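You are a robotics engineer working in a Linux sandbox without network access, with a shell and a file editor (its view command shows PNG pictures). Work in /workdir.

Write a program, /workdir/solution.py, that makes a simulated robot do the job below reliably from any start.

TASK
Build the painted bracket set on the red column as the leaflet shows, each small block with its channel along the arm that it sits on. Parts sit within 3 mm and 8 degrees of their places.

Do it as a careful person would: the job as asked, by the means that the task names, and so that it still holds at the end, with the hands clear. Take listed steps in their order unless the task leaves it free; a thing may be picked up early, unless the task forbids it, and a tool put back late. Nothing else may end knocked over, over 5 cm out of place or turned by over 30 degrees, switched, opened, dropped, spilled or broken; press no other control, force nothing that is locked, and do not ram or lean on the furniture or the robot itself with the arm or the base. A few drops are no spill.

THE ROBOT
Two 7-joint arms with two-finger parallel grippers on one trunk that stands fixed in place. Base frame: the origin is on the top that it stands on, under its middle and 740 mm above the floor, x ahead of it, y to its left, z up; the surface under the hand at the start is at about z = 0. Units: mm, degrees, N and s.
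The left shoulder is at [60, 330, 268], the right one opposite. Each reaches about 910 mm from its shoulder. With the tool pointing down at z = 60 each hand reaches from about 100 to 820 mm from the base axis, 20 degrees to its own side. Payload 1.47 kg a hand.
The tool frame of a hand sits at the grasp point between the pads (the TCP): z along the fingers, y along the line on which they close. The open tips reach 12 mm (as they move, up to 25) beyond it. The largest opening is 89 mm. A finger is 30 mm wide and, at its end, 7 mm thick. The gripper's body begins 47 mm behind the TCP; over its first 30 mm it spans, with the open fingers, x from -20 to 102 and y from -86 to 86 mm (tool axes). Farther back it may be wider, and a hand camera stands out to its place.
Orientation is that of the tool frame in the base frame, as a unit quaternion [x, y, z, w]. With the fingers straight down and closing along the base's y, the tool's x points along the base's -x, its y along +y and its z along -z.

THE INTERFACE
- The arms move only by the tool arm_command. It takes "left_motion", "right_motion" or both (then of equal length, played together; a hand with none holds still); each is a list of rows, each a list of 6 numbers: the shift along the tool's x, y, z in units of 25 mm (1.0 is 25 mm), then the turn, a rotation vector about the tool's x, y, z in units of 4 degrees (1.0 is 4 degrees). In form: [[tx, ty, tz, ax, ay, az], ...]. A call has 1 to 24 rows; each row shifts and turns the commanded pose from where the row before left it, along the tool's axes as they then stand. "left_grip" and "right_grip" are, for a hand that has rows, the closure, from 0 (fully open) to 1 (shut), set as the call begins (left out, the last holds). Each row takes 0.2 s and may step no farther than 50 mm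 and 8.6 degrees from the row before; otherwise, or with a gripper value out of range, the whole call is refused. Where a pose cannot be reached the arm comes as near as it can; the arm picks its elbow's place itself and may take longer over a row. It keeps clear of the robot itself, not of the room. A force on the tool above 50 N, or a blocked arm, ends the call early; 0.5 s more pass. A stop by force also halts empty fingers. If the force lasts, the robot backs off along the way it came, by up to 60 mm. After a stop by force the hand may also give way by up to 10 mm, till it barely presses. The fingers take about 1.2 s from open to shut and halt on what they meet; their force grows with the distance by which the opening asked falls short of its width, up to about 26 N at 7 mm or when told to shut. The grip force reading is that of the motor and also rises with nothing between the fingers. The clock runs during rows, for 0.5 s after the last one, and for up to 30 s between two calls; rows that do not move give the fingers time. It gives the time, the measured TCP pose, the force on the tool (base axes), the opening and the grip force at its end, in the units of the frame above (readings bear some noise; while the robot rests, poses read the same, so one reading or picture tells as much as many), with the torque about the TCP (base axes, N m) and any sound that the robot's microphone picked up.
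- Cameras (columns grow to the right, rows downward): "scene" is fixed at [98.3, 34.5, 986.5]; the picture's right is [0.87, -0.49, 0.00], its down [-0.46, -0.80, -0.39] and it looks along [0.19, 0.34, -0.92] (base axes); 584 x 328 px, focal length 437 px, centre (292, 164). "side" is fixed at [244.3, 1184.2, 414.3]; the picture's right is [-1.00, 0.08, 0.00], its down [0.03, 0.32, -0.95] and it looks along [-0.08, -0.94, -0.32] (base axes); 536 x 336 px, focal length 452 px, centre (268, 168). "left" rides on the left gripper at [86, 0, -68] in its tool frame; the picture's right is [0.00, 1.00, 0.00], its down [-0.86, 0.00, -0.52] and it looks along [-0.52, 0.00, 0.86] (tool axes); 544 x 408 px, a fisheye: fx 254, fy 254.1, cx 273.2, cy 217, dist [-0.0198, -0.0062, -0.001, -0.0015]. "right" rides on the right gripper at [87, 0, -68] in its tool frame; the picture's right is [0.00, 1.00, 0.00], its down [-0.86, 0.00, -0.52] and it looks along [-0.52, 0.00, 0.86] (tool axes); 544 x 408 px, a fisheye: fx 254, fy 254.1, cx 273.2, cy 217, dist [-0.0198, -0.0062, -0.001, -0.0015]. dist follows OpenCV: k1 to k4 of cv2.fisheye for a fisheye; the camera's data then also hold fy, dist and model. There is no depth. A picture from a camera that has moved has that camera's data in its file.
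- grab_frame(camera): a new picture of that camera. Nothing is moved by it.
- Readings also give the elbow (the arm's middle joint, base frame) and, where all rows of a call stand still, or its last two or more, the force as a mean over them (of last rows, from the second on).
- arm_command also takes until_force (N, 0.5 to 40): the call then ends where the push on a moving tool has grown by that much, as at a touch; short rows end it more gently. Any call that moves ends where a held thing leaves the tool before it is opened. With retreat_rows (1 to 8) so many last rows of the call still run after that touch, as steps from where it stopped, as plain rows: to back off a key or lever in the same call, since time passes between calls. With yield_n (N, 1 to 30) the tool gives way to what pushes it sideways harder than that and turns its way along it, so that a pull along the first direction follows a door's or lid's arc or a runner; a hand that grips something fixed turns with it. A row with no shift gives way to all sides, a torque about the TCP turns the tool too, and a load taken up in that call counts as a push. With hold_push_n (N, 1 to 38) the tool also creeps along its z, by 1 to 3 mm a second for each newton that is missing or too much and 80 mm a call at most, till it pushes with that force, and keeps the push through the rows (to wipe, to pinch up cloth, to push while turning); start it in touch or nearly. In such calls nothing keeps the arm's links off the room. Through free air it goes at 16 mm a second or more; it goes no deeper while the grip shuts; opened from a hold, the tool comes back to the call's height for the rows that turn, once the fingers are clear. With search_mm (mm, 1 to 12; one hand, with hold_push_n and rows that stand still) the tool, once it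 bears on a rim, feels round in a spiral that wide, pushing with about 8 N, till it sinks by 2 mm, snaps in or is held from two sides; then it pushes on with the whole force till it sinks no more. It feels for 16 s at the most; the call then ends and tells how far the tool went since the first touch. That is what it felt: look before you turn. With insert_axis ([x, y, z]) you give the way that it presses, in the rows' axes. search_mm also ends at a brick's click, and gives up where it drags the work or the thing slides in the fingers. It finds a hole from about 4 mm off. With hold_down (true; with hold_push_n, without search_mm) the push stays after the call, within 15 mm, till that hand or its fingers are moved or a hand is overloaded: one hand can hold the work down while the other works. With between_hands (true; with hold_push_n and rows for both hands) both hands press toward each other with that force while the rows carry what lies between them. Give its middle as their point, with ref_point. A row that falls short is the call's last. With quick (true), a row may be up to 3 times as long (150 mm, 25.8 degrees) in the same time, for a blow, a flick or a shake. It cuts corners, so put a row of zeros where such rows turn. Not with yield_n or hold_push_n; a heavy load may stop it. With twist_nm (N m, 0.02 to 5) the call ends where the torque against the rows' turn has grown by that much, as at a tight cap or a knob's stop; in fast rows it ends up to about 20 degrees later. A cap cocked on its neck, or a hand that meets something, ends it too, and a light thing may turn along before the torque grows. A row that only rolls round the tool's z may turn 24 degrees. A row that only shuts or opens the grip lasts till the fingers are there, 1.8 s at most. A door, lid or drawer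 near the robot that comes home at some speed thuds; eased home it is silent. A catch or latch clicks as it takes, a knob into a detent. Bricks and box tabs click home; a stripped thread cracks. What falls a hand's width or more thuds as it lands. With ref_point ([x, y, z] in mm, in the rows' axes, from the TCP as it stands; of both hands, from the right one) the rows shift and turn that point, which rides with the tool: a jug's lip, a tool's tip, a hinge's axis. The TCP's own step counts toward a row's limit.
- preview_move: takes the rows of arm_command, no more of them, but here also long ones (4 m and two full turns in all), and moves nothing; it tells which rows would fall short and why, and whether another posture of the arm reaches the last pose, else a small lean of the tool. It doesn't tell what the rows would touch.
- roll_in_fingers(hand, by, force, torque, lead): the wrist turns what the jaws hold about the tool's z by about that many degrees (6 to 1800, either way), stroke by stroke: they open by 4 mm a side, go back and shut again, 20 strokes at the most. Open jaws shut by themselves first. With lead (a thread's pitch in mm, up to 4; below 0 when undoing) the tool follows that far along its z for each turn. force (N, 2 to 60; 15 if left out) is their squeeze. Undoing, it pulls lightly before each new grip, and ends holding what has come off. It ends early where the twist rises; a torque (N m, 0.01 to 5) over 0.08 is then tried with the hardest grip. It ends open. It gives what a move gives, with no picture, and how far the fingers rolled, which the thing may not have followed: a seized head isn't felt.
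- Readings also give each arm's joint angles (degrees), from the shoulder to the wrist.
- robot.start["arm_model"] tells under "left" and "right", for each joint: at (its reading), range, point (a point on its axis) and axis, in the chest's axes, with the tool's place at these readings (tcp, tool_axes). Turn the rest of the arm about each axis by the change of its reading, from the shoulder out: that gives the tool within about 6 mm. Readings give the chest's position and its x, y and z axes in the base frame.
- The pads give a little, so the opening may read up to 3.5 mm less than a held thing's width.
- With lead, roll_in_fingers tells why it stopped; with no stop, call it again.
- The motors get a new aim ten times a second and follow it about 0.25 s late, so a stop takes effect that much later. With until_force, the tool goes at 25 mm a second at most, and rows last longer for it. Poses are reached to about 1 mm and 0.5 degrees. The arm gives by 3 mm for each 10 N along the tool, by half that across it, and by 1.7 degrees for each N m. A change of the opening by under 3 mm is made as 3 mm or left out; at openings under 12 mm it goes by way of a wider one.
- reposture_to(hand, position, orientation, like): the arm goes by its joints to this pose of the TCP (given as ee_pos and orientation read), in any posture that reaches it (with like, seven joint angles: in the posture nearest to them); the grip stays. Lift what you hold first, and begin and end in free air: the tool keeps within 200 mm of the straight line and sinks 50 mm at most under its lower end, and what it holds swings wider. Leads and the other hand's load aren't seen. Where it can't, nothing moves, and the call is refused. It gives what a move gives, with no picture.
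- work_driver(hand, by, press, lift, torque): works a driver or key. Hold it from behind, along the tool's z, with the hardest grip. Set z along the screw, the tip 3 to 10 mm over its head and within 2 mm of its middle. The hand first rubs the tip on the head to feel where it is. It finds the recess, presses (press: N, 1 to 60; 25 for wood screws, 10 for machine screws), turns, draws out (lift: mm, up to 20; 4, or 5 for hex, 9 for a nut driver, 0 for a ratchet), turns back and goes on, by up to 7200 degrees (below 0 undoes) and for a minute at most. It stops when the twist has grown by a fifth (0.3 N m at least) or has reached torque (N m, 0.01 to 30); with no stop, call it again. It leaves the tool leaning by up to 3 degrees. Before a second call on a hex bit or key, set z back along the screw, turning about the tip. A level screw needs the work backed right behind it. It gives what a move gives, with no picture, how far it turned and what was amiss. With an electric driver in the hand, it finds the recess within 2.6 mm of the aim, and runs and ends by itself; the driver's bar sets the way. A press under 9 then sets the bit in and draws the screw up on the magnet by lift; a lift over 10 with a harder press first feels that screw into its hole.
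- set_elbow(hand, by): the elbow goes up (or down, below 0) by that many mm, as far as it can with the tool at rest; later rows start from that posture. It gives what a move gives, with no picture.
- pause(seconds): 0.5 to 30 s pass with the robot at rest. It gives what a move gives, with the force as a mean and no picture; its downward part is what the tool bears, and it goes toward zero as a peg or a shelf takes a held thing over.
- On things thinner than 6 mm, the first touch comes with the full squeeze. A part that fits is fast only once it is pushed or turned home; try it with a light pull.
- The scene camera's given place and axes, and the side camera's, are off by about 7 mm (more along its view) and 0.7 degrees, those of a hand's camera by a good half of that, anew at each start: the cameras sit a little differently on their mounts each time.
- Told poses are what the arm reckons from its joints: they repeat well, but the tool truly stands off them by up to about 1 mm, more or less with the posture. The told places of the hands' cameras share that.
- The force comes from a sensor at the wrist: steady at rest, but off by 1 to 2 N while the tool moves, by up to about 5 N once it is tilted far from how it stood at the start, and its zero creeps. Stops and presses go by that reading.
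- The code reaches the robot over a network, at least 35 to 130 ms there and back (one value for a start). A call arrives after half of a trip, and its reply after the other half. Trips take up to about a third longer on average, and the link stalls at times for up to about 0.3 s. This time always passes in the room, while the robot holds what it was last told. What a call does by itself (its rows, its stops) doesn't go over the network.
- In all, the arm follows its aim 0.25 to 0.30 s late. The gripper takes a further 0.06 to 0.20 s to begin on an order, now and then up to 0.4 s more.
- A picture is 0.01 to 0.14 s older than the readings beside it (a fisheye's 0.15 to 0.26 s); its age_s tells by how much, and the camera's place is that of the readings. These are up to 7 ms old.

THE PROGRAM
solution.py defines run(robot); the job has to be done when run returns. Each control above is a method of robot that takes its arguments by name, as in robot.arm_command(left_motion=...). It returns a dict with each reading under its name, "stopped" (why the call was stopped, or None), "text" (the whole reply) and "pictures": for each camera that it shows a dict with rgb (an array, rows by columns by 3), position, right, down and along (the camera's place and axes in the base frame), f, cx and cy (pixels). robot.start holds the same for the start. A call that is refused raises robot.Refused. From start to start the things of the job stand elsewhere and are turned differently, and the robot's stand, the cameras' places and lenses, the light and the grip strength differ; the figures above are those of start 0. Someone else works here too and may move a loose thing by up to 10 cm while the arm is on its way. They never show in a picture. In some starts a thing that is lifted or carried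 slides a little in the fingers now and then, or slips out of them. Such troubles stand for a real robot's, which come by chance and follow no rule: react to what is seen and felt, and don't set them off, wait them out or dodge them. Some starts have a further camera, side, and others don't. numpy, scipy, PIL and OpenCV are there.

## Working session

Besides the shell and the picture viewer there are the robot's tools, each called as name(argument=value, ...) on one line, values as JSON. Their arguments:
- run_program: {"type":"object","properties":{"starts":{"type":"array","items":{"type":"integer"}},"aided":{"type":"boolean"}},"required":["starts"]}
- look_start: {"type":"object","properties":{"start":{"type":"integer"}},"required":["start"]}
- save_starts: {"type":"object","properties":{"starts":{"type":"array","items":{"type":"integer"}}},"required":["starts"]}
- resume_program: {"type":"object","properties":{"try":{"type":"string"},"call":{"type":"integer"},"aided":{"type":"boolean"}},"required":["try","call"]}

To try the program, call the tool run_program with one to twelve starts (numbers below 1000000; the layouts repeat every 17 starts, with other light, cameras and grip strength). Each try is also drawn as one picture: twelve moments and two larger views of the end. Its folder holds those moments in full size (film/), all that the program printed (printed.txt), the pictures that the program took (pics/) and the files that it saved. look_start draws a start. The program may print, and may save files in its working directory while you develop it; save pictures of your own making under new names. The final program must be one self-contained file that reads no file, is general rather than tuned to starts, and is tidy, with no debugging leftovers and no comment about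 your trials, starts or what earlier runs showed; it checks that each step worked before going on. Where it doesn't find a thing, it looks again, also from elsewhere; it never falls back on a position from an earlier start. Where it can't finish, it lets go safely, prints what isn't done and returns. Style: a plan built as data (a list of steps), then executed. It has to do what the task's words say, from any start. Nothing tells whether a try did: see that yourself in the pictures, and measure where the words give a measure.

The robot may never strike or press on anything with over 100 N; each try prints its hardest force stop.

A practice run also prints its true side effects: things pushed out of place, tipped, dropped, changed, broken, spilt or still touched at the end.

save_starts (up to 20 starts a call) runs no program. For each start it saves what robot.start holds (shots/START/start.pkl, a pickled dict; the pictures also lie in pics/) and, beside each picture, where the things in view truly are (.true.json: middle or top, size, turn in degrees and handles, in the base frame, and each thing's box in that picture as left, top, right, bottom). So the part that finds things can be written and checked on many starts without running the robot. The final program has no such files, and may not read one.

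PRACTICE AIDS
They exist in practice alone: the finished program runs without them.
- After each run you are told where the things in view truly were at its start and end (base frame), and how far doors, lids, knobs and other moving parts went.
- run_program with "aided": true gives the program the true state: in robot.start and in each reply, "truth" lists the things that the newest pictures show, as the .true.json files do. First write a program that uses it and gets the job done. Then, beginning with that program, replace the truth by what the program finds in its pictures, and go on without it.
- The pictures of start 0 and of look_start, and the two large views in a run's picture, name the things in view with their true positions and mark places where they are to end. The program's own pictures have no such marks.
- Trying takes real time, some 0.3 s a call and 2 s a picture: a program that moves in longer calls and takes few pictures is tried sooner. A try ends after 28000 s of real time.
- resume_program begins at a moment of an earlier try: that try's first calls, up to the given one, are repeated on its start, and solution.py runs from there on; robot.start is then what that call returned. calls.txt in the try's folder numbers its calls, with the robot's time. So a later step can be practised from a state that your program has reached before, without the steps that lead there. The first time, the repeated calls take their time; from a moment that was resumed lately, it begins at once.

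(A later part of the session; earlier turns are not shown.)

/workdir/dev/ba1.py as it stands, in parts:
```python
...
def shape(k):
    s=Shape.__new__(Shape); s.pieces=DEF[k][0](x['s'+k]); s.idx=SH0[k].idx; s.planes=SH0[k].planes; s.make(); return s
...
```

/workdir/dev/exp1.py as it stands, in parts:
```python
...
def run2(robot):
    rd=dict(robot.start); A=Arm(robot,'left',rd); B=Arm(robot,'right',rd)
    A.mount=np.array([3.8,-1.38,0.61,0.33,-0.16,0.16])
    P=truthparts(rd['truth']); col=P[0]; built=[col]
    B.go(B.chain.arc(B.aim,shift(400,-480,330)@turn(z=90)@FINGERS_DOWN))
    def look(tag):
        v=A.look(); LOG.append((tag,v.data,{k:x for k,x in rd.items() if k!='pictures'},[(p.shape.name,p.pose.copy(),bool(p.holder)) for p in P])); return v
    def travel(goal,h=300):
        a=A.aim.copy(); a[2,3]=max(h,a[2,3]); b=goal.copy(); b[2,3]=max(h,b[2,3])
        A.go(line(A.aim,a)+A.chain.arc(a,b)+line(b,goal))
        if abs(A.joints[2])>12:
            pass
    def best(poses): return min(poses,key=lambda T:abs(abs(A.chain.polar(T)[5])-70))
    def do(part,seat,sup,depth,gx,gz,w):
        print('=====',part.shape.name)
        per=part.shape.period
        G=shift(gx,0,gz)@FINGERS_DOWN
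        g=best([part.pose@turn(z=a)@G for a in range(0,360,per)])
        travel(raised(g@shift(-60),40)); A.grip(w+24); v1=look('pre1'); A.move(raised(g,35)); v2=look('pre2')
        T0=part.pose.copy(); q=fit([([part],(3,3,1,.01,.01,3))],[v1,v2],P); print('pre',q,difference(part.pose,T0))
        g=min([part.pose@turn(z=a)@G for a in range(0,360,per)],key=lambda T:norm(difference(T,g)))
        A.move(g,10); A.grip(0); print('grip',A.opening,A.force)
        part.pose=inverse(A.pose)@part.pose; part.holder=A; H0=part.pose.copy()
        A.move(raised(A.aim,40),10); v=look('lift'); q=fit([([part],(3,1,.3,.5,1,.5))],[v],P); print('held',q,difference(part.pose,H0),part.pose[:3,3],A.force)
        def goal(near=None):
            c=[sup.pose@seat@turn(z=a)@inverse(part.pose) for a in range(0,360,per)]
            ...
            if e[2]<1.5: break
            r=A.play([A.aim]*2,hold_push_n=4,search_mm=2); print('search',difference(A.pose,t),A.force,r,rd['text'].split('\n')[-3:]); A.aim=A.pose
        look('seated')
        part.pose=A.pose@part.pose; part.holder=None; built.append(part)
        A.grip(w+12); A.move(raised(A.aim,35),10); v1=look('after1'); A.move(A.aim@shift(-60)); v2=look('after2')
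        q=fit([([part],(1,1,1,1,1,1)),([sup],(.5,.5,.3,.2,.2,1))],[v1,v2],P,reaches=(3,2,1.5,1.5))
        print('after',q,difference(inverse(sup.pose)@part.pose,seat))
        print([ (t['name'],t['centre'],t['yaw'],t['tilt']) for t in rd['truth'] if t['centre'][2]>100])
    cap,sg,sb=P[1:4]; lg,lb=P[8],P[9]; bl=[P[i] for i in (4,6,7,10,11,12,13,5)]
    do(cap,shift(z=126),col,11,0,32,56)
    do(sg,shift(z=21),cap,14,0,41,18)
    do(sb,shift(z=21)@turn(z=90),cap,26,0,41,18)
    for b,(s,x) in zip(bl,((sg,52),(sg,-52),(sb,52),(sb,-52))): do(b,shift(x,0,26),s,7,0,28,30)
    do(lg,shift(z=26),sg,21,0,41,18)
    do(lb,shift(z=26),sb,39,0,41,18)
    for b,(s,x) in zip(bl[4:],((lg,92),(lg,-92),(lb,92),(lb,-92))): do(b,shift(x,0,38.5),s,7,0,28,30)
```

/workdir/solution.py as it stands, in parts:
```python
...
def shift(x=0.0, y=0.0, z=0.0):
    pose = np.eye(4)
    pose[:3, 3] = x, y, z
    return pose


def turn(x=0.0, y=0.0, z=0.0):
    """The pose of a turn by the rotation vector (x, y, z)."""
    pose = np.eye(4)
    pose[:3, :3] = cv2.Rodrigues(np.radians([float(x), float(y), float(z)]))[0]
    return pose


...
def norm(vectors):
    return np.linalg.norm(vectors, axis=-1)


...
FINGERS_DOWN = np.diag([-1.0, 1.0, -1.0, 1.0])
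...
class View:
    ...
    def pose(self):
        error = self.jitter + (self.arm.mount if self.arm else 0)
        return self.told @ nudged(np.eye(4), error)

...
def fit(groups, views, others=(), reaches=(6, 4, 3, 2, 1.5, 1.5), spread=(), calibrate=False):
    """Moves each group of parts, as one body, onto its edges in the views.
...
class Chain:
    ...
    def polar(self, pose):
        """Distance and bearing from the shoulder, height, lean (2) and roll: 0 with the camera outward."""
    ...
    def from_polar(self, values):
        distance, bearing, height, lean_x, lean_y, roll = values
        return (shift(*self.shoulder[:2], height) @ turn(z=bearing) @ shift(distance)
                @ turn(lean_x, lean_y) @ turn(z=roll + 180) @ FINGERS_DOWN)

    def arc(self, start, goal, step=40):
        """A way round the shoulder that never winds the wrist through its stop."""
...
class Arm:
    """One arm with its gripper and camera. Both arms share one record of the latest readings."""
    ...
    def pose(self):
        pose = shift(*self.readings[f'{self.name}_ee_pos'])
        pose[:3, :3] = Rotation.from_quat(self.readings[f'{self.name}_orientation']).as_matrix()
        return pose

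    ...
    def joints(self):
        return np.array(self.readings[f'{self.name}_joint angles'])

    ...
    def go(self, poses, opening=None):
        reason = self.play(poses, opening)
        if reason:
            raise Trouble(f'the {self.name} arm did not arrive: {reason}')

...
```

run_program(starts=[3], aided=true)

```text
start 3: the program crashed; ended at 51 s after 35 calls; force stops 0; side effects: none; picture: runs/007_start3/film.png
truly, at the start (base frame, mm): column plinth middle [408.0, -78.0, 69.0], turned -168.0 degrees; large cap block middle [254.0, 19.0, 18.0], turned 57.0 degrees; short green arm middle [164.0, 179.0, 17.0], turned 106.0 degrees; short blue arm middle [418.0, 179.0, 17.0], turned 73.0 degrees; small block middle [155.0, 69.0, 11.0], turned -111.0 degrees; small block middle [304.0, -340.0, 11.0], turned -169.0 degrees; small block middle [262.0, -82.0, 11.0], turned 110.0 degrees; small block middle [245.0, -173.0, 11.0], turned -59.0 degrees; long green arm middle [271.0, 210.0, 23.0], turned 74.0 degrees; long blue arm middle [353.0, 203.0, 23.0], turned -89.0 degrees; small block middle [203.0, -73.0, 11.0], turned 39.0 degrees; small block middle [339.0, -247.0, 11.0], turned 64.0 degrees; small block middle [107.0, -11.0, 11.0], turned 145.0 degrees; small block middle [444.0, -235.0, 11.0], turned 19.0 degrees; leaflet middle [612.0, 1.0, 133.0], turned -90.0 degrees; marble slab middle [338.0, -485.0, 89.0], turned -90.0 degrees
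truly, at the end (base frame, mm): column plinth middle [408.0, -78.0, 69.0], turned -168.0 degrees; large cap block middle [408.0, -78.0, 143.0], turned -168.0 degrees; short green arm middle [164.0, 179.0, 17.0], turned 106.0 degrees; short blue arm middle [418.0, 179.0, 17.0], turned 73.0 degrees; small block middle [155.0, 69.0, 11.0], turned -111.0 degrees; small block middle [304.0, -340.0, 11.0], turned -169.0 degrees; small block middle [262.0, -82.0, 11.0], turned 110.0 degrees; small block middle [245.0, -173.0, 11.0], turned -59.0 degrees; long green arm middle [271.0, 210.0, 23.0], turned 74.0 degrees; long blue arm middle [353.0, 203.0, 23.0], turned -89.0 degrees; small block middle [203.0, -73.0, 11.0], turned 39.0 degrees; small block middle [339.0, -247.0, 11.0], turned 64.0 degrees; small block middle [107.0, -11.0, 11.0], turned 145.0 degrees; small block middle [444.0, -235.0, 11.0], turned 19.0 degrees; marble slab middle [338.0, -485.0, 89.0], turned -90.0 degrees; carved panel middle [292.0, -485.0, 25.0], turned -90.0 degrees
===== cap block
pre [0.91] [ 0.23 -0.49  0.17 -0.    0.   -0.07]
grip 56.0 [ 0.3 -0.1 -0.1]
held [0.8] [-0.23 -0.56 -0.09 -0.04 -0.03 -0.03] [-0.48 -0.45 31.74] [ 0.   0.  -0.9]
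tgt [0.74 0.76] [ 0.1  -0.   -1.14  0.   -0.   -0.26] [ 0.51  0.68  0.01 -0.02  0.34  0.1 ]
sup [0.76] [ 0.25  0.09 -0.21  0.11 -0.16  0.01]
above [ 0.12 -0.02 12.9  -0.14 -0.18  0.07] [-0.3 -0.1 -0.8]
down [-0.08 -0.42  0.6  -0.14 -0.18  0.07] [-0.5  0.1  0.5] [0.0, -0.07, -0.01] stopped in row 8 (left hand): the force on the tool changed  []
after [0.83 0.88] [-0.65  0.32  0.85  0.28  0.12  0.07]
[('large cap block', [408.0, -78.0, 143.0], -168.0, 0), ('leaflet', [612.0, 1.0, 133.0], -90.0, 0)]
===== short green arm
Traceback (most recent call last):
  File "solution.py", line 582, in run
    try: run2(robot)
         ~~~~^^^^^^^
  File "solution.py", line 630, in run2
    do(sg,shift(z=21),cap,14,0,41,18)
    ~~^^^^^^^^^^^^^^^^^^^^^^^^^^^^^^^
  File "solution.py", line 602, in do
    travel(raised(g@shift(-60),40)); A.grip(w+24); v1=look('pre1'); A.move(raised(g,35)); v2=look('pre2')
    ~~~~~~^^^^^^^^^^^^^^^^^^^^^^^^^
  File "solution.py", line 593, in travel
    A.go(line(A.aim,a)+A.chain.arc(a,b)+line(b,goal))
    ~~~~^^^^^^^^^^^^^^^^^^^^^^^^^^^^^^^^^^^^^^^^^^^^^
  File "solution.py", line 553, in go
    raise Trouble(f'the {self.name} arm did not arrive: {reason}')
<run_path>.Trouble: the left arm did not arrive: out of reach
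```

```bash
cd /workdir; python3 - <<'EOF'
s=open('dev/exp1.py').read()
s=s.replace("""    rd=dict(robot.start); A=Arm(robot,'left',rd); B=Arm(robot,'right',rd)
    A.mount=np.array([3.8,-1.38,0.61,0.33,-0.16,0.16])
""","""    rd=dict(robot.start); LA=Arm(robot,'left',rd); RA=Arm(robot,'right',rd); A=RA
""")
s=s.replace("""    B.go(B.chain.arc(B.aim,shift(400,-480,330)@turn(z=90)@FINGERS_DOWN))
""","")
s=s.replace("""        if abs(A.joints[2])>12:
            pass
""","""    def use(new):
        nonlocal A
        if new is not A:
            travel(A.chain.from_polar([330,25 if A is LA else -25,350,0,0,0]),350); A=new
""")
s=s.replace("""        per=part.shape.period
""","""        per=part.shape.period
        use(min((LA,RA),key=lambda a:abs(norm(part.pose[:2,3]-a.chain.shoulder[:2])-430)))
""")
s=s.replace("""    cap,sg,sb=P[1:4]""","""    for arm in (LA,RA):
        use(arm); V=[]
        for roll,h,dx in ((-120,330,60),(-40,190,0),(40,260,80),(120,190,30)):
            v=A.chain.polar(col.pose); v[2:]=h,0,0,roll
            travel(A.chain.from_polar(v)@shift(-dx),190); V.append(look('cal'))
        print(fit([([p],(2,2,.2,.01,.01,2)) for p in P],V,reaches=(12,10,8,5,3,2,1.5,1.5),calibrate=True),A.mount)
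    cap,sg,sb=P[1:4]""")
s=s.replace("LOG.append((tag,v.data,","LOG.append((tag,A.name,A.mount.copy(),v.data,")
open('dev/exp1.py','w').write(s)
EOF
cat src/*.py dev/exp1.py > solution.py
```

```text
(no output)
```

run_program(starts=[3], aided=true)

```text
start 3: the program crashed; ended at 235 s after 139 calls; force stops 0; side effects: none; picture: runs/008_start3/film.png
truly, at the start (base frame, mm): column plinth middle [408.0, -78.0, 69.0], turned -168.0 degrees; large cap block middle [254.0, 19.0, 18.0], turned 57.0 degrees; short green arm middle [164.0, 179.0, 17.0], turned 106.0 degrees; short blue arm middle [418.0, 179.0, 17.0], turned 73.0 degrees; small block middle [155.0, 69.0, 11.0], turned -111.0 degrees; small block middle [304.0, -340.0, 11.0], turned -169.0 degrees; small block middle [262.0, -82.0, 11.0], turned 110.0 degrees; small block middle [245.0, -173.0, 11.0], turned -59.0 degrees; long green arm middle [271.0, 210.0, 23.0], turned 74.0 degrees; long blue arm middle [353.0, 203.0, 23.0], turned -89.0 degrees; small block middle [203.0, -73.0, 11.0], turned 39.0 degrees; small block middle [339.0, -247.0, 11.0], turned 64.0 degrees; small block middle [107.0, -11.0, 11.0], turned 145.0 degrees; small block middle [444.0, -235.0, 11.0], turned 19.0 degrees; leaflet middle [612.0, 1.0, 133.0], turned -90.0 degrees; marble slab middle [338.0, -485.0, 89.0], turned -90.0 degrees
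truly, at the end (base frame, mm): column plinth middle [408.0, -78.0, 69.0], turned -168.0 degrees; large cap block middle [408.0, -78.0, 143.0], turned 12.0 degrees; short green arm middle [408.0, -78.0, 163.0], turned 12.0 degrees; short blue arm middle [406.0, -67.0, 170.0], turned 101.0 degrees; small block middle [155.0, 69.0, 11.0], turned -111.0 degrees; small block middle [304.0, -340.0, 11.0], turned -169.0 degrees; small block middle [262.0, -82.0, 11.0], turned 110.0 degrees; small block middle [245.0, -173.0, 11.0], turned -59.0 degrees; long green arm middle [271.0, 210.0, 23.0], turned 74.0 degrees; long blue arm middle [353.0, 203.0, 23.0], turned -89.0 degrees; small block middle [203.0, -73.0, 11.0], turned 39.0 degrees; small block middle [339.0, -247.0, 11.0], turned 64.0 degrees; small block middle [107.0, -11.0, 11.0], turned 145.0 degrees; small block middle [444.0, -235.0, 11.0], turned 19.0 degrees; marble slab middle [338.0, -485.0, 89.0], turned -90.0 degrees; carved bracket middle [244.0, -465.0, 46.0], turned -180.0 degrees
8 12.07 -0.76 -1.18 -0.04] [-0.4  0.2  1.5] [0.03, -0.04, 0.0] stopped in row 2 (left hand): the force on the tool changed  []
search [-3.68  3.98 12.27 -1.25 -1.96  0.53] [ 0.4 -0.4  0.8] stopped in row 2 (left hand): it sank and bears again, or is held from two sides; the commanded pose is now the measured one ['chest position: [0.1, -0.2, 268.1]', 'chest axes: [[1.0, 0.0, 0.0], [0.0, 1.0, 0.0], [0.0, 0.0, 1.0]]', 'stopped in row 2 (left hand): it sank and bears again, or is held from two sides; the commanded pose is now the measured one']
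down [-3.28  3.68 12.27 -1.16 -2.04  0.53] [1.2 0.  0.2] [0.06, -0.09, 0.0] stopped in row 3 (left hand): the force on the tool changed  []
search [-2.38  2.88 12.07 -1.34 -1.89 -0.12] [ 0.6 -0.6  4.3] None ['the left tool went since the first touch: [0.6, -0.6, -0.1]', 'chest position: [0.1, -0.2, 268.1]', 'chest axes: [[1.0, 0.0, 0.0001], [0.0, 1.0, 0.0], [-0.0001, 0.0, 1.0]]']
after [0.22 0.93] [-0.24  1.99 11.99 -1.63 -1.38  0.02]
[('large cap block', [408.0, -78.0, 143.0], 12.0, 0), ('short green arm', [408.0, -78.0, 163.0], 12.0, 0), ('short blue arm', [406.0, -67.0, 170.0], 101.0, 22), ('leaflet', [612.0, 1.0, 133.0], -90.0, 0)]
===== small block
Traceback (most recent call last):
  File "solution.py", line 582, in run
    try: run2(robot)
         ~~~~^^^^^^^
  File "solution.py", line 639, in run2
    for b,(s,x) in zip(bl,((sg,52),(sg,-52),(sb,52),(sb,-52))): do(b,shift(x,0,26),s,7,0,28,30)
                                                                ~~^^^^^^^^^^^^^^^^^^^^^^^^^^^^^
  File "solution.py", line 600, in do
    use(min((LA,RA),key=lambda a:abs(norm(part.pose[:2,3]-a.chain.shoulder[:2])-430)))
    ~~~^^^^^^^^^^^^^^^^^^^^^^^^^^^^^^^^^^^^^^^^^^^^^^^^^^^^^^^^^^^^^^^^^^^^^^^^^^^^^^^
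  File "solution.py", line 595, in use
    travel(A.chain.from_polar([330,25 if A is LA else -25,350,0,0,0]),350); A=new
    ~~~~~~^^^^^^^^^^^^^^^^^^^^^^^^^^^^^^^^^^^^^^^^^^^^^^^^^^^^^^^^^^^^^^^^
  File "solution.py", line 591, in travel
    A.go(line(A.aim,a)+A.chain.arc(a,b)+line(b,goal))
    ~~~~^^^^^^^^^^^^^^^^^^^^^^^^^^^^^^^^^^^^^^^^^^^^^
  File "solution.py", line 553, in go
    raise Trouble(f'the {self.name} arm did not arrive: {reason}')
<run_path>.Trouble: the left arm did not arrive: out of reach
```

```bash
cd /workdir; ls -la . src dev runs; wc -l src/* dev/*
```

```text
.:
total 72
drwxr-xr-x  9 agent agent  4096 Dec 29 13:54 .
drwxr-xr-x 22 root  root   4096 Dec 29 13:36 ..
drwxr-xr-x  2 agent agent  4096 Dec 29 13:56 dev
drwxr-xr-x  2 agent agent  4096 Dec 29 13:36 pics
drwxr-xr-x  9 agent agent  4096 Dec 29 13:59 runs
drwxr-xr-x 19 agent agent  4096 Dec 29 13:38 shots
-rw-r--r--  1 agent agent 30940 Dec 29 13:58 solution.py
drwxr-xr-x  2 agent agent  4096 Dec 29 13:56 src
drwxr-xr-x  3 agent agent  4096 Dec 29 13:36 start0
drwxr-xr-x  2 agent agent  4096 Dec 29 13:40 v

dev:
total 64
drwxr-xr-x 2 agent agent 4096 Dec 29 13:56 .
drwxr-xr-x 9 agent agent 4096 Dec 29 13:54 ..
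-rw-r--r-- 1 agent agent 1432 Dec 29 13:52 ba0.py
-rw-r--r-- 1 agent agent 3503 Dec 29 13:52 ba1.py
-rw-r--r-- 1 agent agent  952 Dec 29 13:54 ev1.py
-rw-r--r-- 1 agent agent 4749 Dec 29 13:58 exp1.py
-rw-r--r-- 1 agent agent 6710 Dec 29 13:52 fit0.py
-rw-r--r-- 1 agent agent  633 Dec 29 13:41 kin0.py
-rw-r--r-- 1 agent agent 2373 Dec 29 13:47 kin1.py
-rw-r--r-- 1 agent agent  196 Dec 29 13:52 m0.pkl
-rw-r--r-- 1 agent agent  642 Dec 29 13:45 rect.py
-rw-r--r-- 1 agent agent 1774 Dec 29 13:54 t.py
-rw-r--r-- 1 agent agent 3894 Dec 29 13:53 x1.pkl
-rw-r--r-- 1 agent agent 2845 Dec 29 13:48 xlib.py

runs:
total 36
drwxr-xr-x 9 agent agent 4096 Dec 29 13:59 .
drwxr-xr-x 9 agent agent 4096 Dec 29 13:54 ..
drwxr-xr-x 4 agent agent 4096 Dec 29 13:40 002_start3
drwxr-xr-x 3 agent agent 4096 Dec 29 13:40 003_start3
drwxr-xr-x 4 agent agent 4096 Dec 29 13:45 004_start3
drwxr-xr-x 4 agent agent 4096 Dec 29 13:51 005_start3
drwxr-xr-x 4 agent agent 4096 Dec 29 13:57 006_start3
drwxr-xr-x 4 agent agent 4096 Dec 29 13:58 007_start3
drwxr-xr-x 4 agent agent 4096 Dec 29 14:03 008_start3

src:
total 40
drwxr-xr-x 2 agent agent  4096 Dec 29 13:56 .
drwxr-xr-x 9 agent agent  4096 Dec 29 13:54 ..
-rw-r--r-- 1 agent agent  8618 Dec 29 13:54 a_shapes.py
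-rw-r--r-- 1 agent agent 10198 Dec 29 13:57 b_vision.py
-rw-r--r-- 1 agent agent  7375 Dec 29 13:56 c_arm.py
  218 src/a_shapes.py
  191 src/b_vision.py
  165 src/c_arm.py
   30 dev/ba0.py
   68 dev/ba1.py
   17 dev/ev1.py
   68 dev/exp1.py
  113 dev/fit0.py
   13 dev/kin0.py
   42 dev/kin1.py
    0 dev/m0.pkl
   11 dev/rect.py
   26 dev/t.py
    8 dev/x1.pkl
   54 dev/xlib.py
 1024 total
```

```bash
cd /workdir; cat src/a_shapes.py src/b_vision.py
```

```text
"""Builds the painted bracket set on the red column, part by part as the leaflet shows.

Parts are found by colour, located by fitting their edges in the hand cameras' pictures, and
set in place by feel. Lengths are in mm, angles in degrees, forces in N; poses are 4x4 matrices.
"""
import itertools
import math
from collections import namedtuple

import cv2
import numpy as np
from scipy import ndimage
from scipy.spatial import ConvexHull
from scipy.spatial.transform import Rotation


# ---------------------------------------------------------------- poses

def shift(x=0.0, y=0.0, z=0.0):
    pose = np.eye(4)
    pose[:3, 3] = x, y, z
    return pose


def turn(x=0.0, y=0.0, z=0.0):
    """The pose of a turn by the rotation vector (x, y, z)."""
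    pose = np.eye(4)
    pose[:3, :3] = cv2.Rodrigues(np.radians([float(x), float(y), float(z)]))[0]
    return pose


def inverse(pose):
    out = np.eye(4)
    out[:3, :3] = pose[:3, :3].T
    out[:3, 3] = -pose[:3, 3] @ pose[:3, :3]
    return out


def place(pose, points):
    return np.asarray(points, float) @ pose[:3, :3].T + pose[:3, 3]


def rotation_of(pose):
    return Rotation.from_matrix(pose[:3, :3]).as_rotvec(degrees=True)


def yaw_of(pose):
    return math.degrees(math.atan2(pose[1, 0] - pose[0, 1], pose[0, 0] + pose[1, 1]))


def lean_of(pose):
    return math.degrees(math.acos(np.clip(pose[2, 2], -1, 1)))


def wrap(angle, period=360.0):
    return (angle + period / 2) % period - period / 2


def norm(vectors):
    return np.linalg.norm(vectors, axis=-1)


def nudged(pose, step):
    """The pose shifted by step[:3] and turned about its origin by step[3:], in its parent's axes."""
    out = turn(*step[3:]) @ pose
    out[:3, 3] = pose[:3, 3] + step[:3]
    return out


def difference(pose, origin):
    """The step that nudges origin onto pose."""
    return np.r_[pose[:3, 3] - origin[:3, 3], rotation_of(pose @ inverse(origin))]


FINGERS_DOWN = np.diag([-1.0, 1.0, -1.0, 1.0])


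# ---------------------------------------------------------------- shapes

def box(xs, ys, zs):
    return np.array(list(itertools.product(xs, ys, zs)), float)


def taper(low, high, z0, z1, x=0.0, sides=4):
    """A regular frustum with the half widths low at z0 and high at z1."""
    angles = (np.arange(sides) + 0.5) * 2 * np.pi / sides
    ring = np.c_[np.cos(angles), np.sin(angles)] / np.cos(np.pi / sides)
    return np.r_[np.c_[ring * low + (x, 0), [z0] * sides], np.c_[ring * high + (x, 0), [z1] * sides]]


class Solid:
    """A union of convex pieces, each given by its corners."""

    def __init__(self, pieces):
        self.pieces = pieces
        self.faces = []
        for corners in pieces:
            planes = ConvexHull(corners).equations
            self.faces.append(planes[np.unique(planes.round(4), axis=0, return_index=True)[1]])
        self.corners = np.vstack(pieces)
        self.low, self.high = self.corners.min(0), self.corners.max(0)
        self.middle = (self.low + self.high) / 2
        self.radius = norm(self.corners - self.middle).max()

    def distance(self, points):
        """A lower bound of each point's distance from the solid; below 0 inside."""
        return np.min([(points @ f[:, :3].T + f[:, 3]).max(-1) for f in self.faces], axis=0)

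    def hides(self, eye, points):
        rays = eye - points
        length = norm(rays)
        rays = rays / length[:, None]
        hidden = np.zeros(len(points), bool)
        near = np.flatnonzero(norm(np.cross(self.middle - points, rays)) < self.radius)
        for faces in self.faces if len(near) else ():
            slope = rays[near] @ faces[:, :3].T + 1e-12
            reach = -(points[near] @ faces[:, :3].T + faces[:, 3] + 0.02) / slope
            enter = np.where(slope < 0, reach, 0).max(1).clip(0)
            leave = np.minimum(np.where(slope > 0, reach, np.inf).min(1), length[near])
            hidden[near] |= leave > enter + 0.05
        return hidden


class Shape(Solid):
    """A solid with sample points along its true edges; turned by `period` it looks the same."""

    def __init__(self, name, colour, period, pieces, smooth=()):
        super().__init__(pieces)
        self.name, self.colour, self.period = name, colour, period
        points, tangents = [], []
        for corners, faces in zip(pieces, self.faces):
            on = np.abs(corners @ faces[:, :3].T + faces[:, 3]) < 1e-3
            for i, j in itertools.combinations(range(len(corners)), 2):
                if (on[i] & on[j]).sum() >= 2:
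                    edge = corners[j] - corners[i]
                    count = max(1, round(norm(edge) / 2))
                    points += [corners[i] + edge * (k + 0.5) / count for k in range(count)]
                    tangents += [edge / norm(edge)] * count
        points, tangents = np.array(points), np.array(tangents)
        first = np.cross(tangents, (0.31, 0.53, 0.79))
        first /= norm(first)[:, None]
        angles = (np.arange(48)[:, None] + 0.37) * np.pi / 24
        ring = first[:, None] * np.cos(angles) + np.cross(tangents, first)[:, None] * np.sin(angles)
        filled = (self.distance(points[:, None] + 0.05 * ring) < 0).mean(1)
        sharp = (np.abs(filled - 0.5) > 0.09) & (filled < 0.9)
        self.points, self.tangents = points[sharp], tangents[sharp]
        if smooth:
            super().__init__(pieces + list(smooth))


def cap_shape():
    ears = [box((a * 9.4, a * 28), (b * 9.4, b * 28), (21, 35)) for a in (-1, 1) for b in (-1, 1)]
    return Shape('cap block', 'gold', 90, [taper(21, 22.8, 0, 7), taper(22.8, 28, 7, 14),
                                           taper(28, 28, 14, 21), taper(8, 8, 21, 25.6), *ears])


def block_shape():
    ears = [box((-15, 15), (side * 9.4, side * 15), (12.5, 20.7)) for side in (-1, 1)]
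    return Shape('small block', 'gold', 180, [taper(11, 12.2, 0, 4.1), taper(12.2, 15, 4.1, 8.2),
                                              taper(15, 15, 8.2, 12.5), *ears])


def arm_shape(name, colour, peg, foot):
    """Green arms have their notch on top, blue ones below; long ones stand on a foot."""
    end, top = peg + 12, foot + 26
    outline = [(9.4, foot), (end - 27, foot), (end - 15, foot + 2), (end - 7, foot + 6),
               (end - 2, foot + 11.5), (end, foot + 17), (end, top), (9.4, top)]
    stand = [(9.4, 0), (32, 0), (35, 5), (35, foot), (9.4, foot)]
    web = (foot + 13, top) if colour == 'blue' else (0 if foot else 5, foot + 13)
    pieces = [box((-9.4, 9.4), (-9, 9), web)]
    for side in (-1, 1):
        for profile in [outline, stand] if foot else [outline]:
            pieces.append(np.array([(side * x, y, z) for x, z in profile for y in (-9, 9)], float))
        pieces.append(np.r_[taper(3.5, 3.5, top, top + 5.5, side * peg),
                            taper(2.7, 2.7, top + 6.2, top + 7, side * peg)[4:]])
    return Shape(name, colour, 180, pieces)


def column_shape():
    tenon = np.r_[taper(7, 7, 126, 135.5), taper(6.2, 6.2, 136, 137)[4:]]
    return Shape('column', 'red', 90, [taper(64.5, 64.5, 0, 37.5), tenon, taper(24, 22, 117, 126, sides=32)],
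                 smooth=[taper(24, 24, 37.5, 117, sides=24), taper(36, 36, 37.5, 46, sides=16)])


COLUMN, CAP, BLOCK = column_shape(), cap_shape(), block_shape()
SHORT_GREEN = arm_shape('short green arm', 'green', 52, 0)
SHORT_BLUE = arm_shape('short blue arm', 'blue', 52, 0)
LONG_GREEN = arm_shape('long green arm', 'green', 92, 12.5)
LONG_BLUE = arm_shape('long blue arm', 'blue', 92, 12.5)


def finger_reach(opening):
    """How far the tips reach beyond the TCP: the fingers swing on 55 mm links."""
    return math.sqrt(55 ** 2 - (opening / 2 - 9) ** 2) - 30


def gripper_pieces(opening):
    """Fingers, knuckles, body and camera, in the tool's frame."""
    tip, half = finger_reach(opening), opening / 2
    pieces = []
    for side in (-1, 1):
        pieces.append(np.r_[box((-15.5, 15.5), (side * half, side * (half + 7.5)), (tip,)),
                            box((-15.5, 15.5), (side * half, side * (half + 15)), (tip - 42,))])
    for side in (-1, 1):
        pieces.append(np.r_[box((-19, 19), (side * half, side * (half + 25)), (tip - 36,)),
                            box((-19, 19), (side * half, side * (half + 42)), (tip - 62, tip - 85))])
    return pieces + [box((-38, 38), (-56, 56), (-150, -60))]


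class Part:
    """A thing with its pose in the base frame or, while a hand holds it, in that tool's frame."""

    def __init__(self, shape, pose, holder=None):
        self.shape, self.pose, self.holder = shape, pose, holder

    @property
    def middle(self):
        return place(self.pose, self.shape.middle)


# ---------------------------------------------------------------- pictures and edge fitting

class View:
    """One picture with its camera. A hand camera's mount error is taken from its arm."""

    def __init__(self, picture, arm=None):
        self.data, self.arm = picture, arm
        self.rgb = picture['rgb'].astype(np.float32)
        self.told = np.eye(4)
        self.told[:3] = np.array([picture[key] for key in ('right', 'down', 'along', 'position')]).T
        self.told[:3, :3] = Rotation.from_matrix(self.told[:3, :3]).as_matrix()
        self.focal = np.array([picture['f'], picture.get('fy', picture['f'])])
        self.centre = np.array([picture['cx'], picture['cy']]) - 0.5
        self.dist = picture.get('dist')
        self.jitter = np.zeros(6)
        if arm:
            self.tool = arm.pose
            self.gripper = Solid(gripper_pieces(arm.opening))

    @property
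    def pose(self):
        error = self.jitter + (self.arm.mount if self.arm else 0)
        return self.told @ nudged(np.eye(4), error)

    def bend(self, angle):
        return angle * (1 + sum(k * angle ** (2 * i + 2) for i, k in enumerate(self.dist)))

    def pixels(self, local):
        """Where points in the camera's frame appear."""
        if self.dist is None:
            return self.centre + self.focal * local[..., :2] / np.maximum(local[..., 2:], 1e-3)
        radius = norm(local[..., :2]) + 1e-9
        angle = np.minimum(np.arctan2(radius, local[..., 2]), 1.5)
        return self.centre + self.focal * local[..., :2] * (self.bend(angle) / radius)[..., None]

    def project(self, points):
        return self.pixels(place(inverse(self.pose), points))

    def ground(self, pixels, height):
        """The points at that height that appear at these pixels."""
        flat = (np.asarray(pixels, float) - self.centre) / self.focal
        depth = np.ones(flat.shape[:-1])
        if self.dist is not None:
            radius = angle = norm(flat) + 1e-9
            for _ in range(6):
                angle = angle + radius - self.bend(angle)
            depth = radius / np.tan(angle)
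        pose = self.pose
        rays = np.concatenate([flat, depth[..., None]], -1) @ pose[:3, :3].T
        return pose[:3, 3] + rays * ((height - pose[2, 3]) / np.minimum(rays[..., 2:], -1e-3))

    def covers(self, pixels, margin=5):
        size = np.array(self.rgb.shape[1::-1])
        inside = ((pixels > margin) & (pixels < size - margin)).all(-1)
        if self.arm:
            inside &= norm(pixels - size / 2) < size[0] / 2 - 10 - margin
            inside &= pixels[..., 1] < 0.94 * size[1] - margin
        return inside

    def pose_of(self, part):
        """The part's pose in the base frame when the picture was taken."""
        return self.tool @ part.pose if part.holder else part.pose

    def shows(self, points, others=()):
        """Which points lie in the picture and are hidden by neither the gripper nor the others."""
        eye = self.pose[:3, 3]
        seen = self.covers(self.project(points))
        solids = [(other.shape, self.pose_of(other)) for other in others]
        for solid, pose in solids + ([(self.gripper, self.tool)] if self.arm else []):
            back = inverse(pose)
            seen[seen] = ~solid.hides(place(back, eye), place(back, points[seen]))
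        return seen


class Trace:
    """The edge samples of one part that one picture shows, and where the picture has them."""

    def __init__(self, view, part, others):
        self.view, self.part = view, part
        shape, pose = part.shape, view.pose_of(part)
        seen = view.shows(place(pose, shape.points), [part, *(o for o in others if o is not part)])
        self.points, self.tangents = shape.points[seen], shape.tangents[seen]
        self.weight = np.ones(len(self.points))
        side = place(inverse(pose), view.pose[:3, 3])[1]
        if shape.colour in ('green', 'blue') and abs(side) > 12:
            lined = (self.points[:, 1] * np.sign(side) > 8.9) & (np.abs(self.points[:, 0]) > 12)
            self.weight[lined] = 0.15

    def search(self, reach):
        """Looks across each edge, as far as reach pixels, for the nearest clear step in colour."""
        view, pose = self.view, self.view.pose_of(self.part)
        at = view.project(place(pose, self.points))
        along = view.project(place(pose, self.points + self.tangents)) - at
        spacing = 2 * norm(along) + 1e-9
        along *= 2 / spacing[:, None]
        self.normals = np.c_[-along[:, 1], along[:, 0]]
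        step = 0.25 if reach < 4 else 0.5
        span = round(0.75 / step) if reach < 4 else 2
        offsets = np.arange(-reach - 1.5, reach + 1.51, step)
        grid = (at[:, None, None] + self.normals[:, None, None] * offsets[:, None, None]
                + along[:, None, None] * np.array([-1.0, 0, 1])[:, None])
        grid = grid.reshape(len(at), -1, 2).astype(np.float32)
        colours = cv2.remap(view.rgb, grid[..., 0], grid[..., 1], cv2.INTER_CUBIC)
        colours = colours.reshape(len(at), len(offsets), 3, 3).mean(2)
        change = colours[:, 2 * span:] - colours[:, :-2 * span]
        if self.part.shape is not COLUMN:
            change = change - 0.6 * change.mean(-1, keepdims=True)
        strength, offsets = norm(change), offsets[span + 1:-span - 1]
        middle = strength[:, 1:-1]
        peaks = (middle > strength[:, :-2]) & (middle >= strength[:, 2:])
        score = peaks * np.sqrt(middle) * np.exp(-(offsets / reach) ** 2)
        best, rows = score.argmax(1), np.arange(len(at))
        before, peak, after = (strength[rows, best + i] for i in range(3))
        self.offsets = offsets[best] + (step / 2 * (before - after) / (before - 2 * peak + after - 1e-9)).clip(-step, step)
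        self.found = at + self.normals * self.offsets[:, None]
        self.clear = np.clip((peak - 2.5) / 8, 0, 1) * peaks.any(1)
        self.share = self.weight * np.minimum(spacing / 3, 1)
        if reach < 2.5:
            gaps = at[None] - at[:, None]
            across = np.abs(np.einsum('ijk,ik->ij', gaps, self.normals))
            crowded = ((across > 0.5) & (across < 2.2) & (norm(gaps) < 2.8)).any(1)
            self.share = self.share * np.where(crowded, 0.15, 1)

    def equations(self, pivot):
        """The misfit of each sample, and its slopes for a step of the part and of the camera."""
        view, camera = self.view, self.view.pose
        points = place(view.pose_of(self.part), self.points)
        local = place(inverse(camera), points)
        at = view.pixels(local)
        slope = np.stack([((view.pixels(local + 0.01 * axis) - at) * self.normals).sum(1) / 0.01
                          for axis in np.eye(3)], 1)
        parent = inverse(view.tool) @ camera if self.part.holder else camera
        outer = slope @ parent[:3, :3].T
        lever = place(self.part.pose, self.points) - pivot
        return (((at - self.found) * self.normals).sum(1),
                np.c_[outer, np.radians(np.cross(lever, outer))],
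                -np.c_[slope, np.radians(np.cross(local, slope))])


def fit(groups, views, others=(), reaches=(6, 4, 3, 2, 1.5, 1.5), spread=(), calibrate=False):
    """Moves each group of parts, as one body, onto its edges in the views.

    groups holds (parts, how far they may be off: 3 lengths and 3 angles). With calibrate the
    cameras' mounts are fitted too. Returns each group's share of edges that the pictures confirm.
    """
    parts = [part for members, _ in groups for part in members]
    blockers = parts + [other for other in others if other not in parts]
    arms = list({view.arm: None for view in views}) if calibrate else []
    loose = list(views) if calibrate else []
    doubts = ([doubt for _, doubt in groups] + [(4, 4, 4, 0.5, 0.5, 0.5)] * len(arms)
              + [(0.3, 0.3, 0.3, 0.04, 0.04, 0.04)] * len(loose))
    stiffness = 1 / np.ravel(doubts).astype(float) ** 2
    starts = [members[0].pose for members, _ in groups]
    slot = {item: 6 * i for i, item in enumerate([*range(len(groups)), *arms, *loose])}
    traces = []
    for count, reach in enumerate(reaches):
        if count % 2 == 0:
            traces = [(i, Trace(view, part, blockers)) for i, (members, _) in enumerate(groups)
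                      for part in members for view in views]
            traces = [(i, trace) for i, trace in traces if len(trace.points) > 4]
        for _, trace in traces:
            trace.search(reach)
        for softness in (reach / 2, reach / 3.5):
            state = np.concatenate([difference(members[0].pose, start) for (members, _), start in zip(groups, starts)]
                                   + [arm.mount for arm in arms] + [view.jitter for view in loose])
            matrix, gradient = np.diag(stiffness), stiffness * state
            for i, trace in traces:
                misfit, of_part, of_camera = trace.equations(groups[i][0][0].pose[:3, 3])
                items = [i, trace.view.arm, trace.view] if calibrate else [i]
                index = np.concatenate([slot[item] + np.arange(6) for item in items])
                slopes = np.c_[of_part, of_camera, of_camera][:, :len(index)]
                weight = trace.clear * trace.share / (1 + (misfit / softness) ** 2) ** 2 / softness ** 2 / 2
                matrix[np.ix_(index, index)] += slopes.T @ (slopes * weight[:, None])
                gradient[index] += slopes.T @ (weight * misfit)
            steps = -np.linalg.solve(matrix, gradient).reshape(-1, 6)
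            for (members, _), step in zip(groups, steps):
                pivot = members[0].pose[:3, 3]
                change = shift(*pivot + step[:3]) @ turn(*step[3:]) @ shift(*-pivot)
                for part in members:
                    part.pose = change @ part.pose
            for arm in arms:
                arm.mount = arm.mount + steps[slot[arm] // 6]
            for view in loose:
                view.jitter = view.jitter + steps[slot[view] // 6]
    agreed, expected = np.zeros(len(groups)), np.full(len(groups), 3.0)
    for i, trace in traces:
        agreed[i] += (trace.share * (trace.clear > 0.2) * (np.abs(trace.offsets) < 0.8)).sum()
        expected[i] += trace.share.sum()
    return agreed / expected
```

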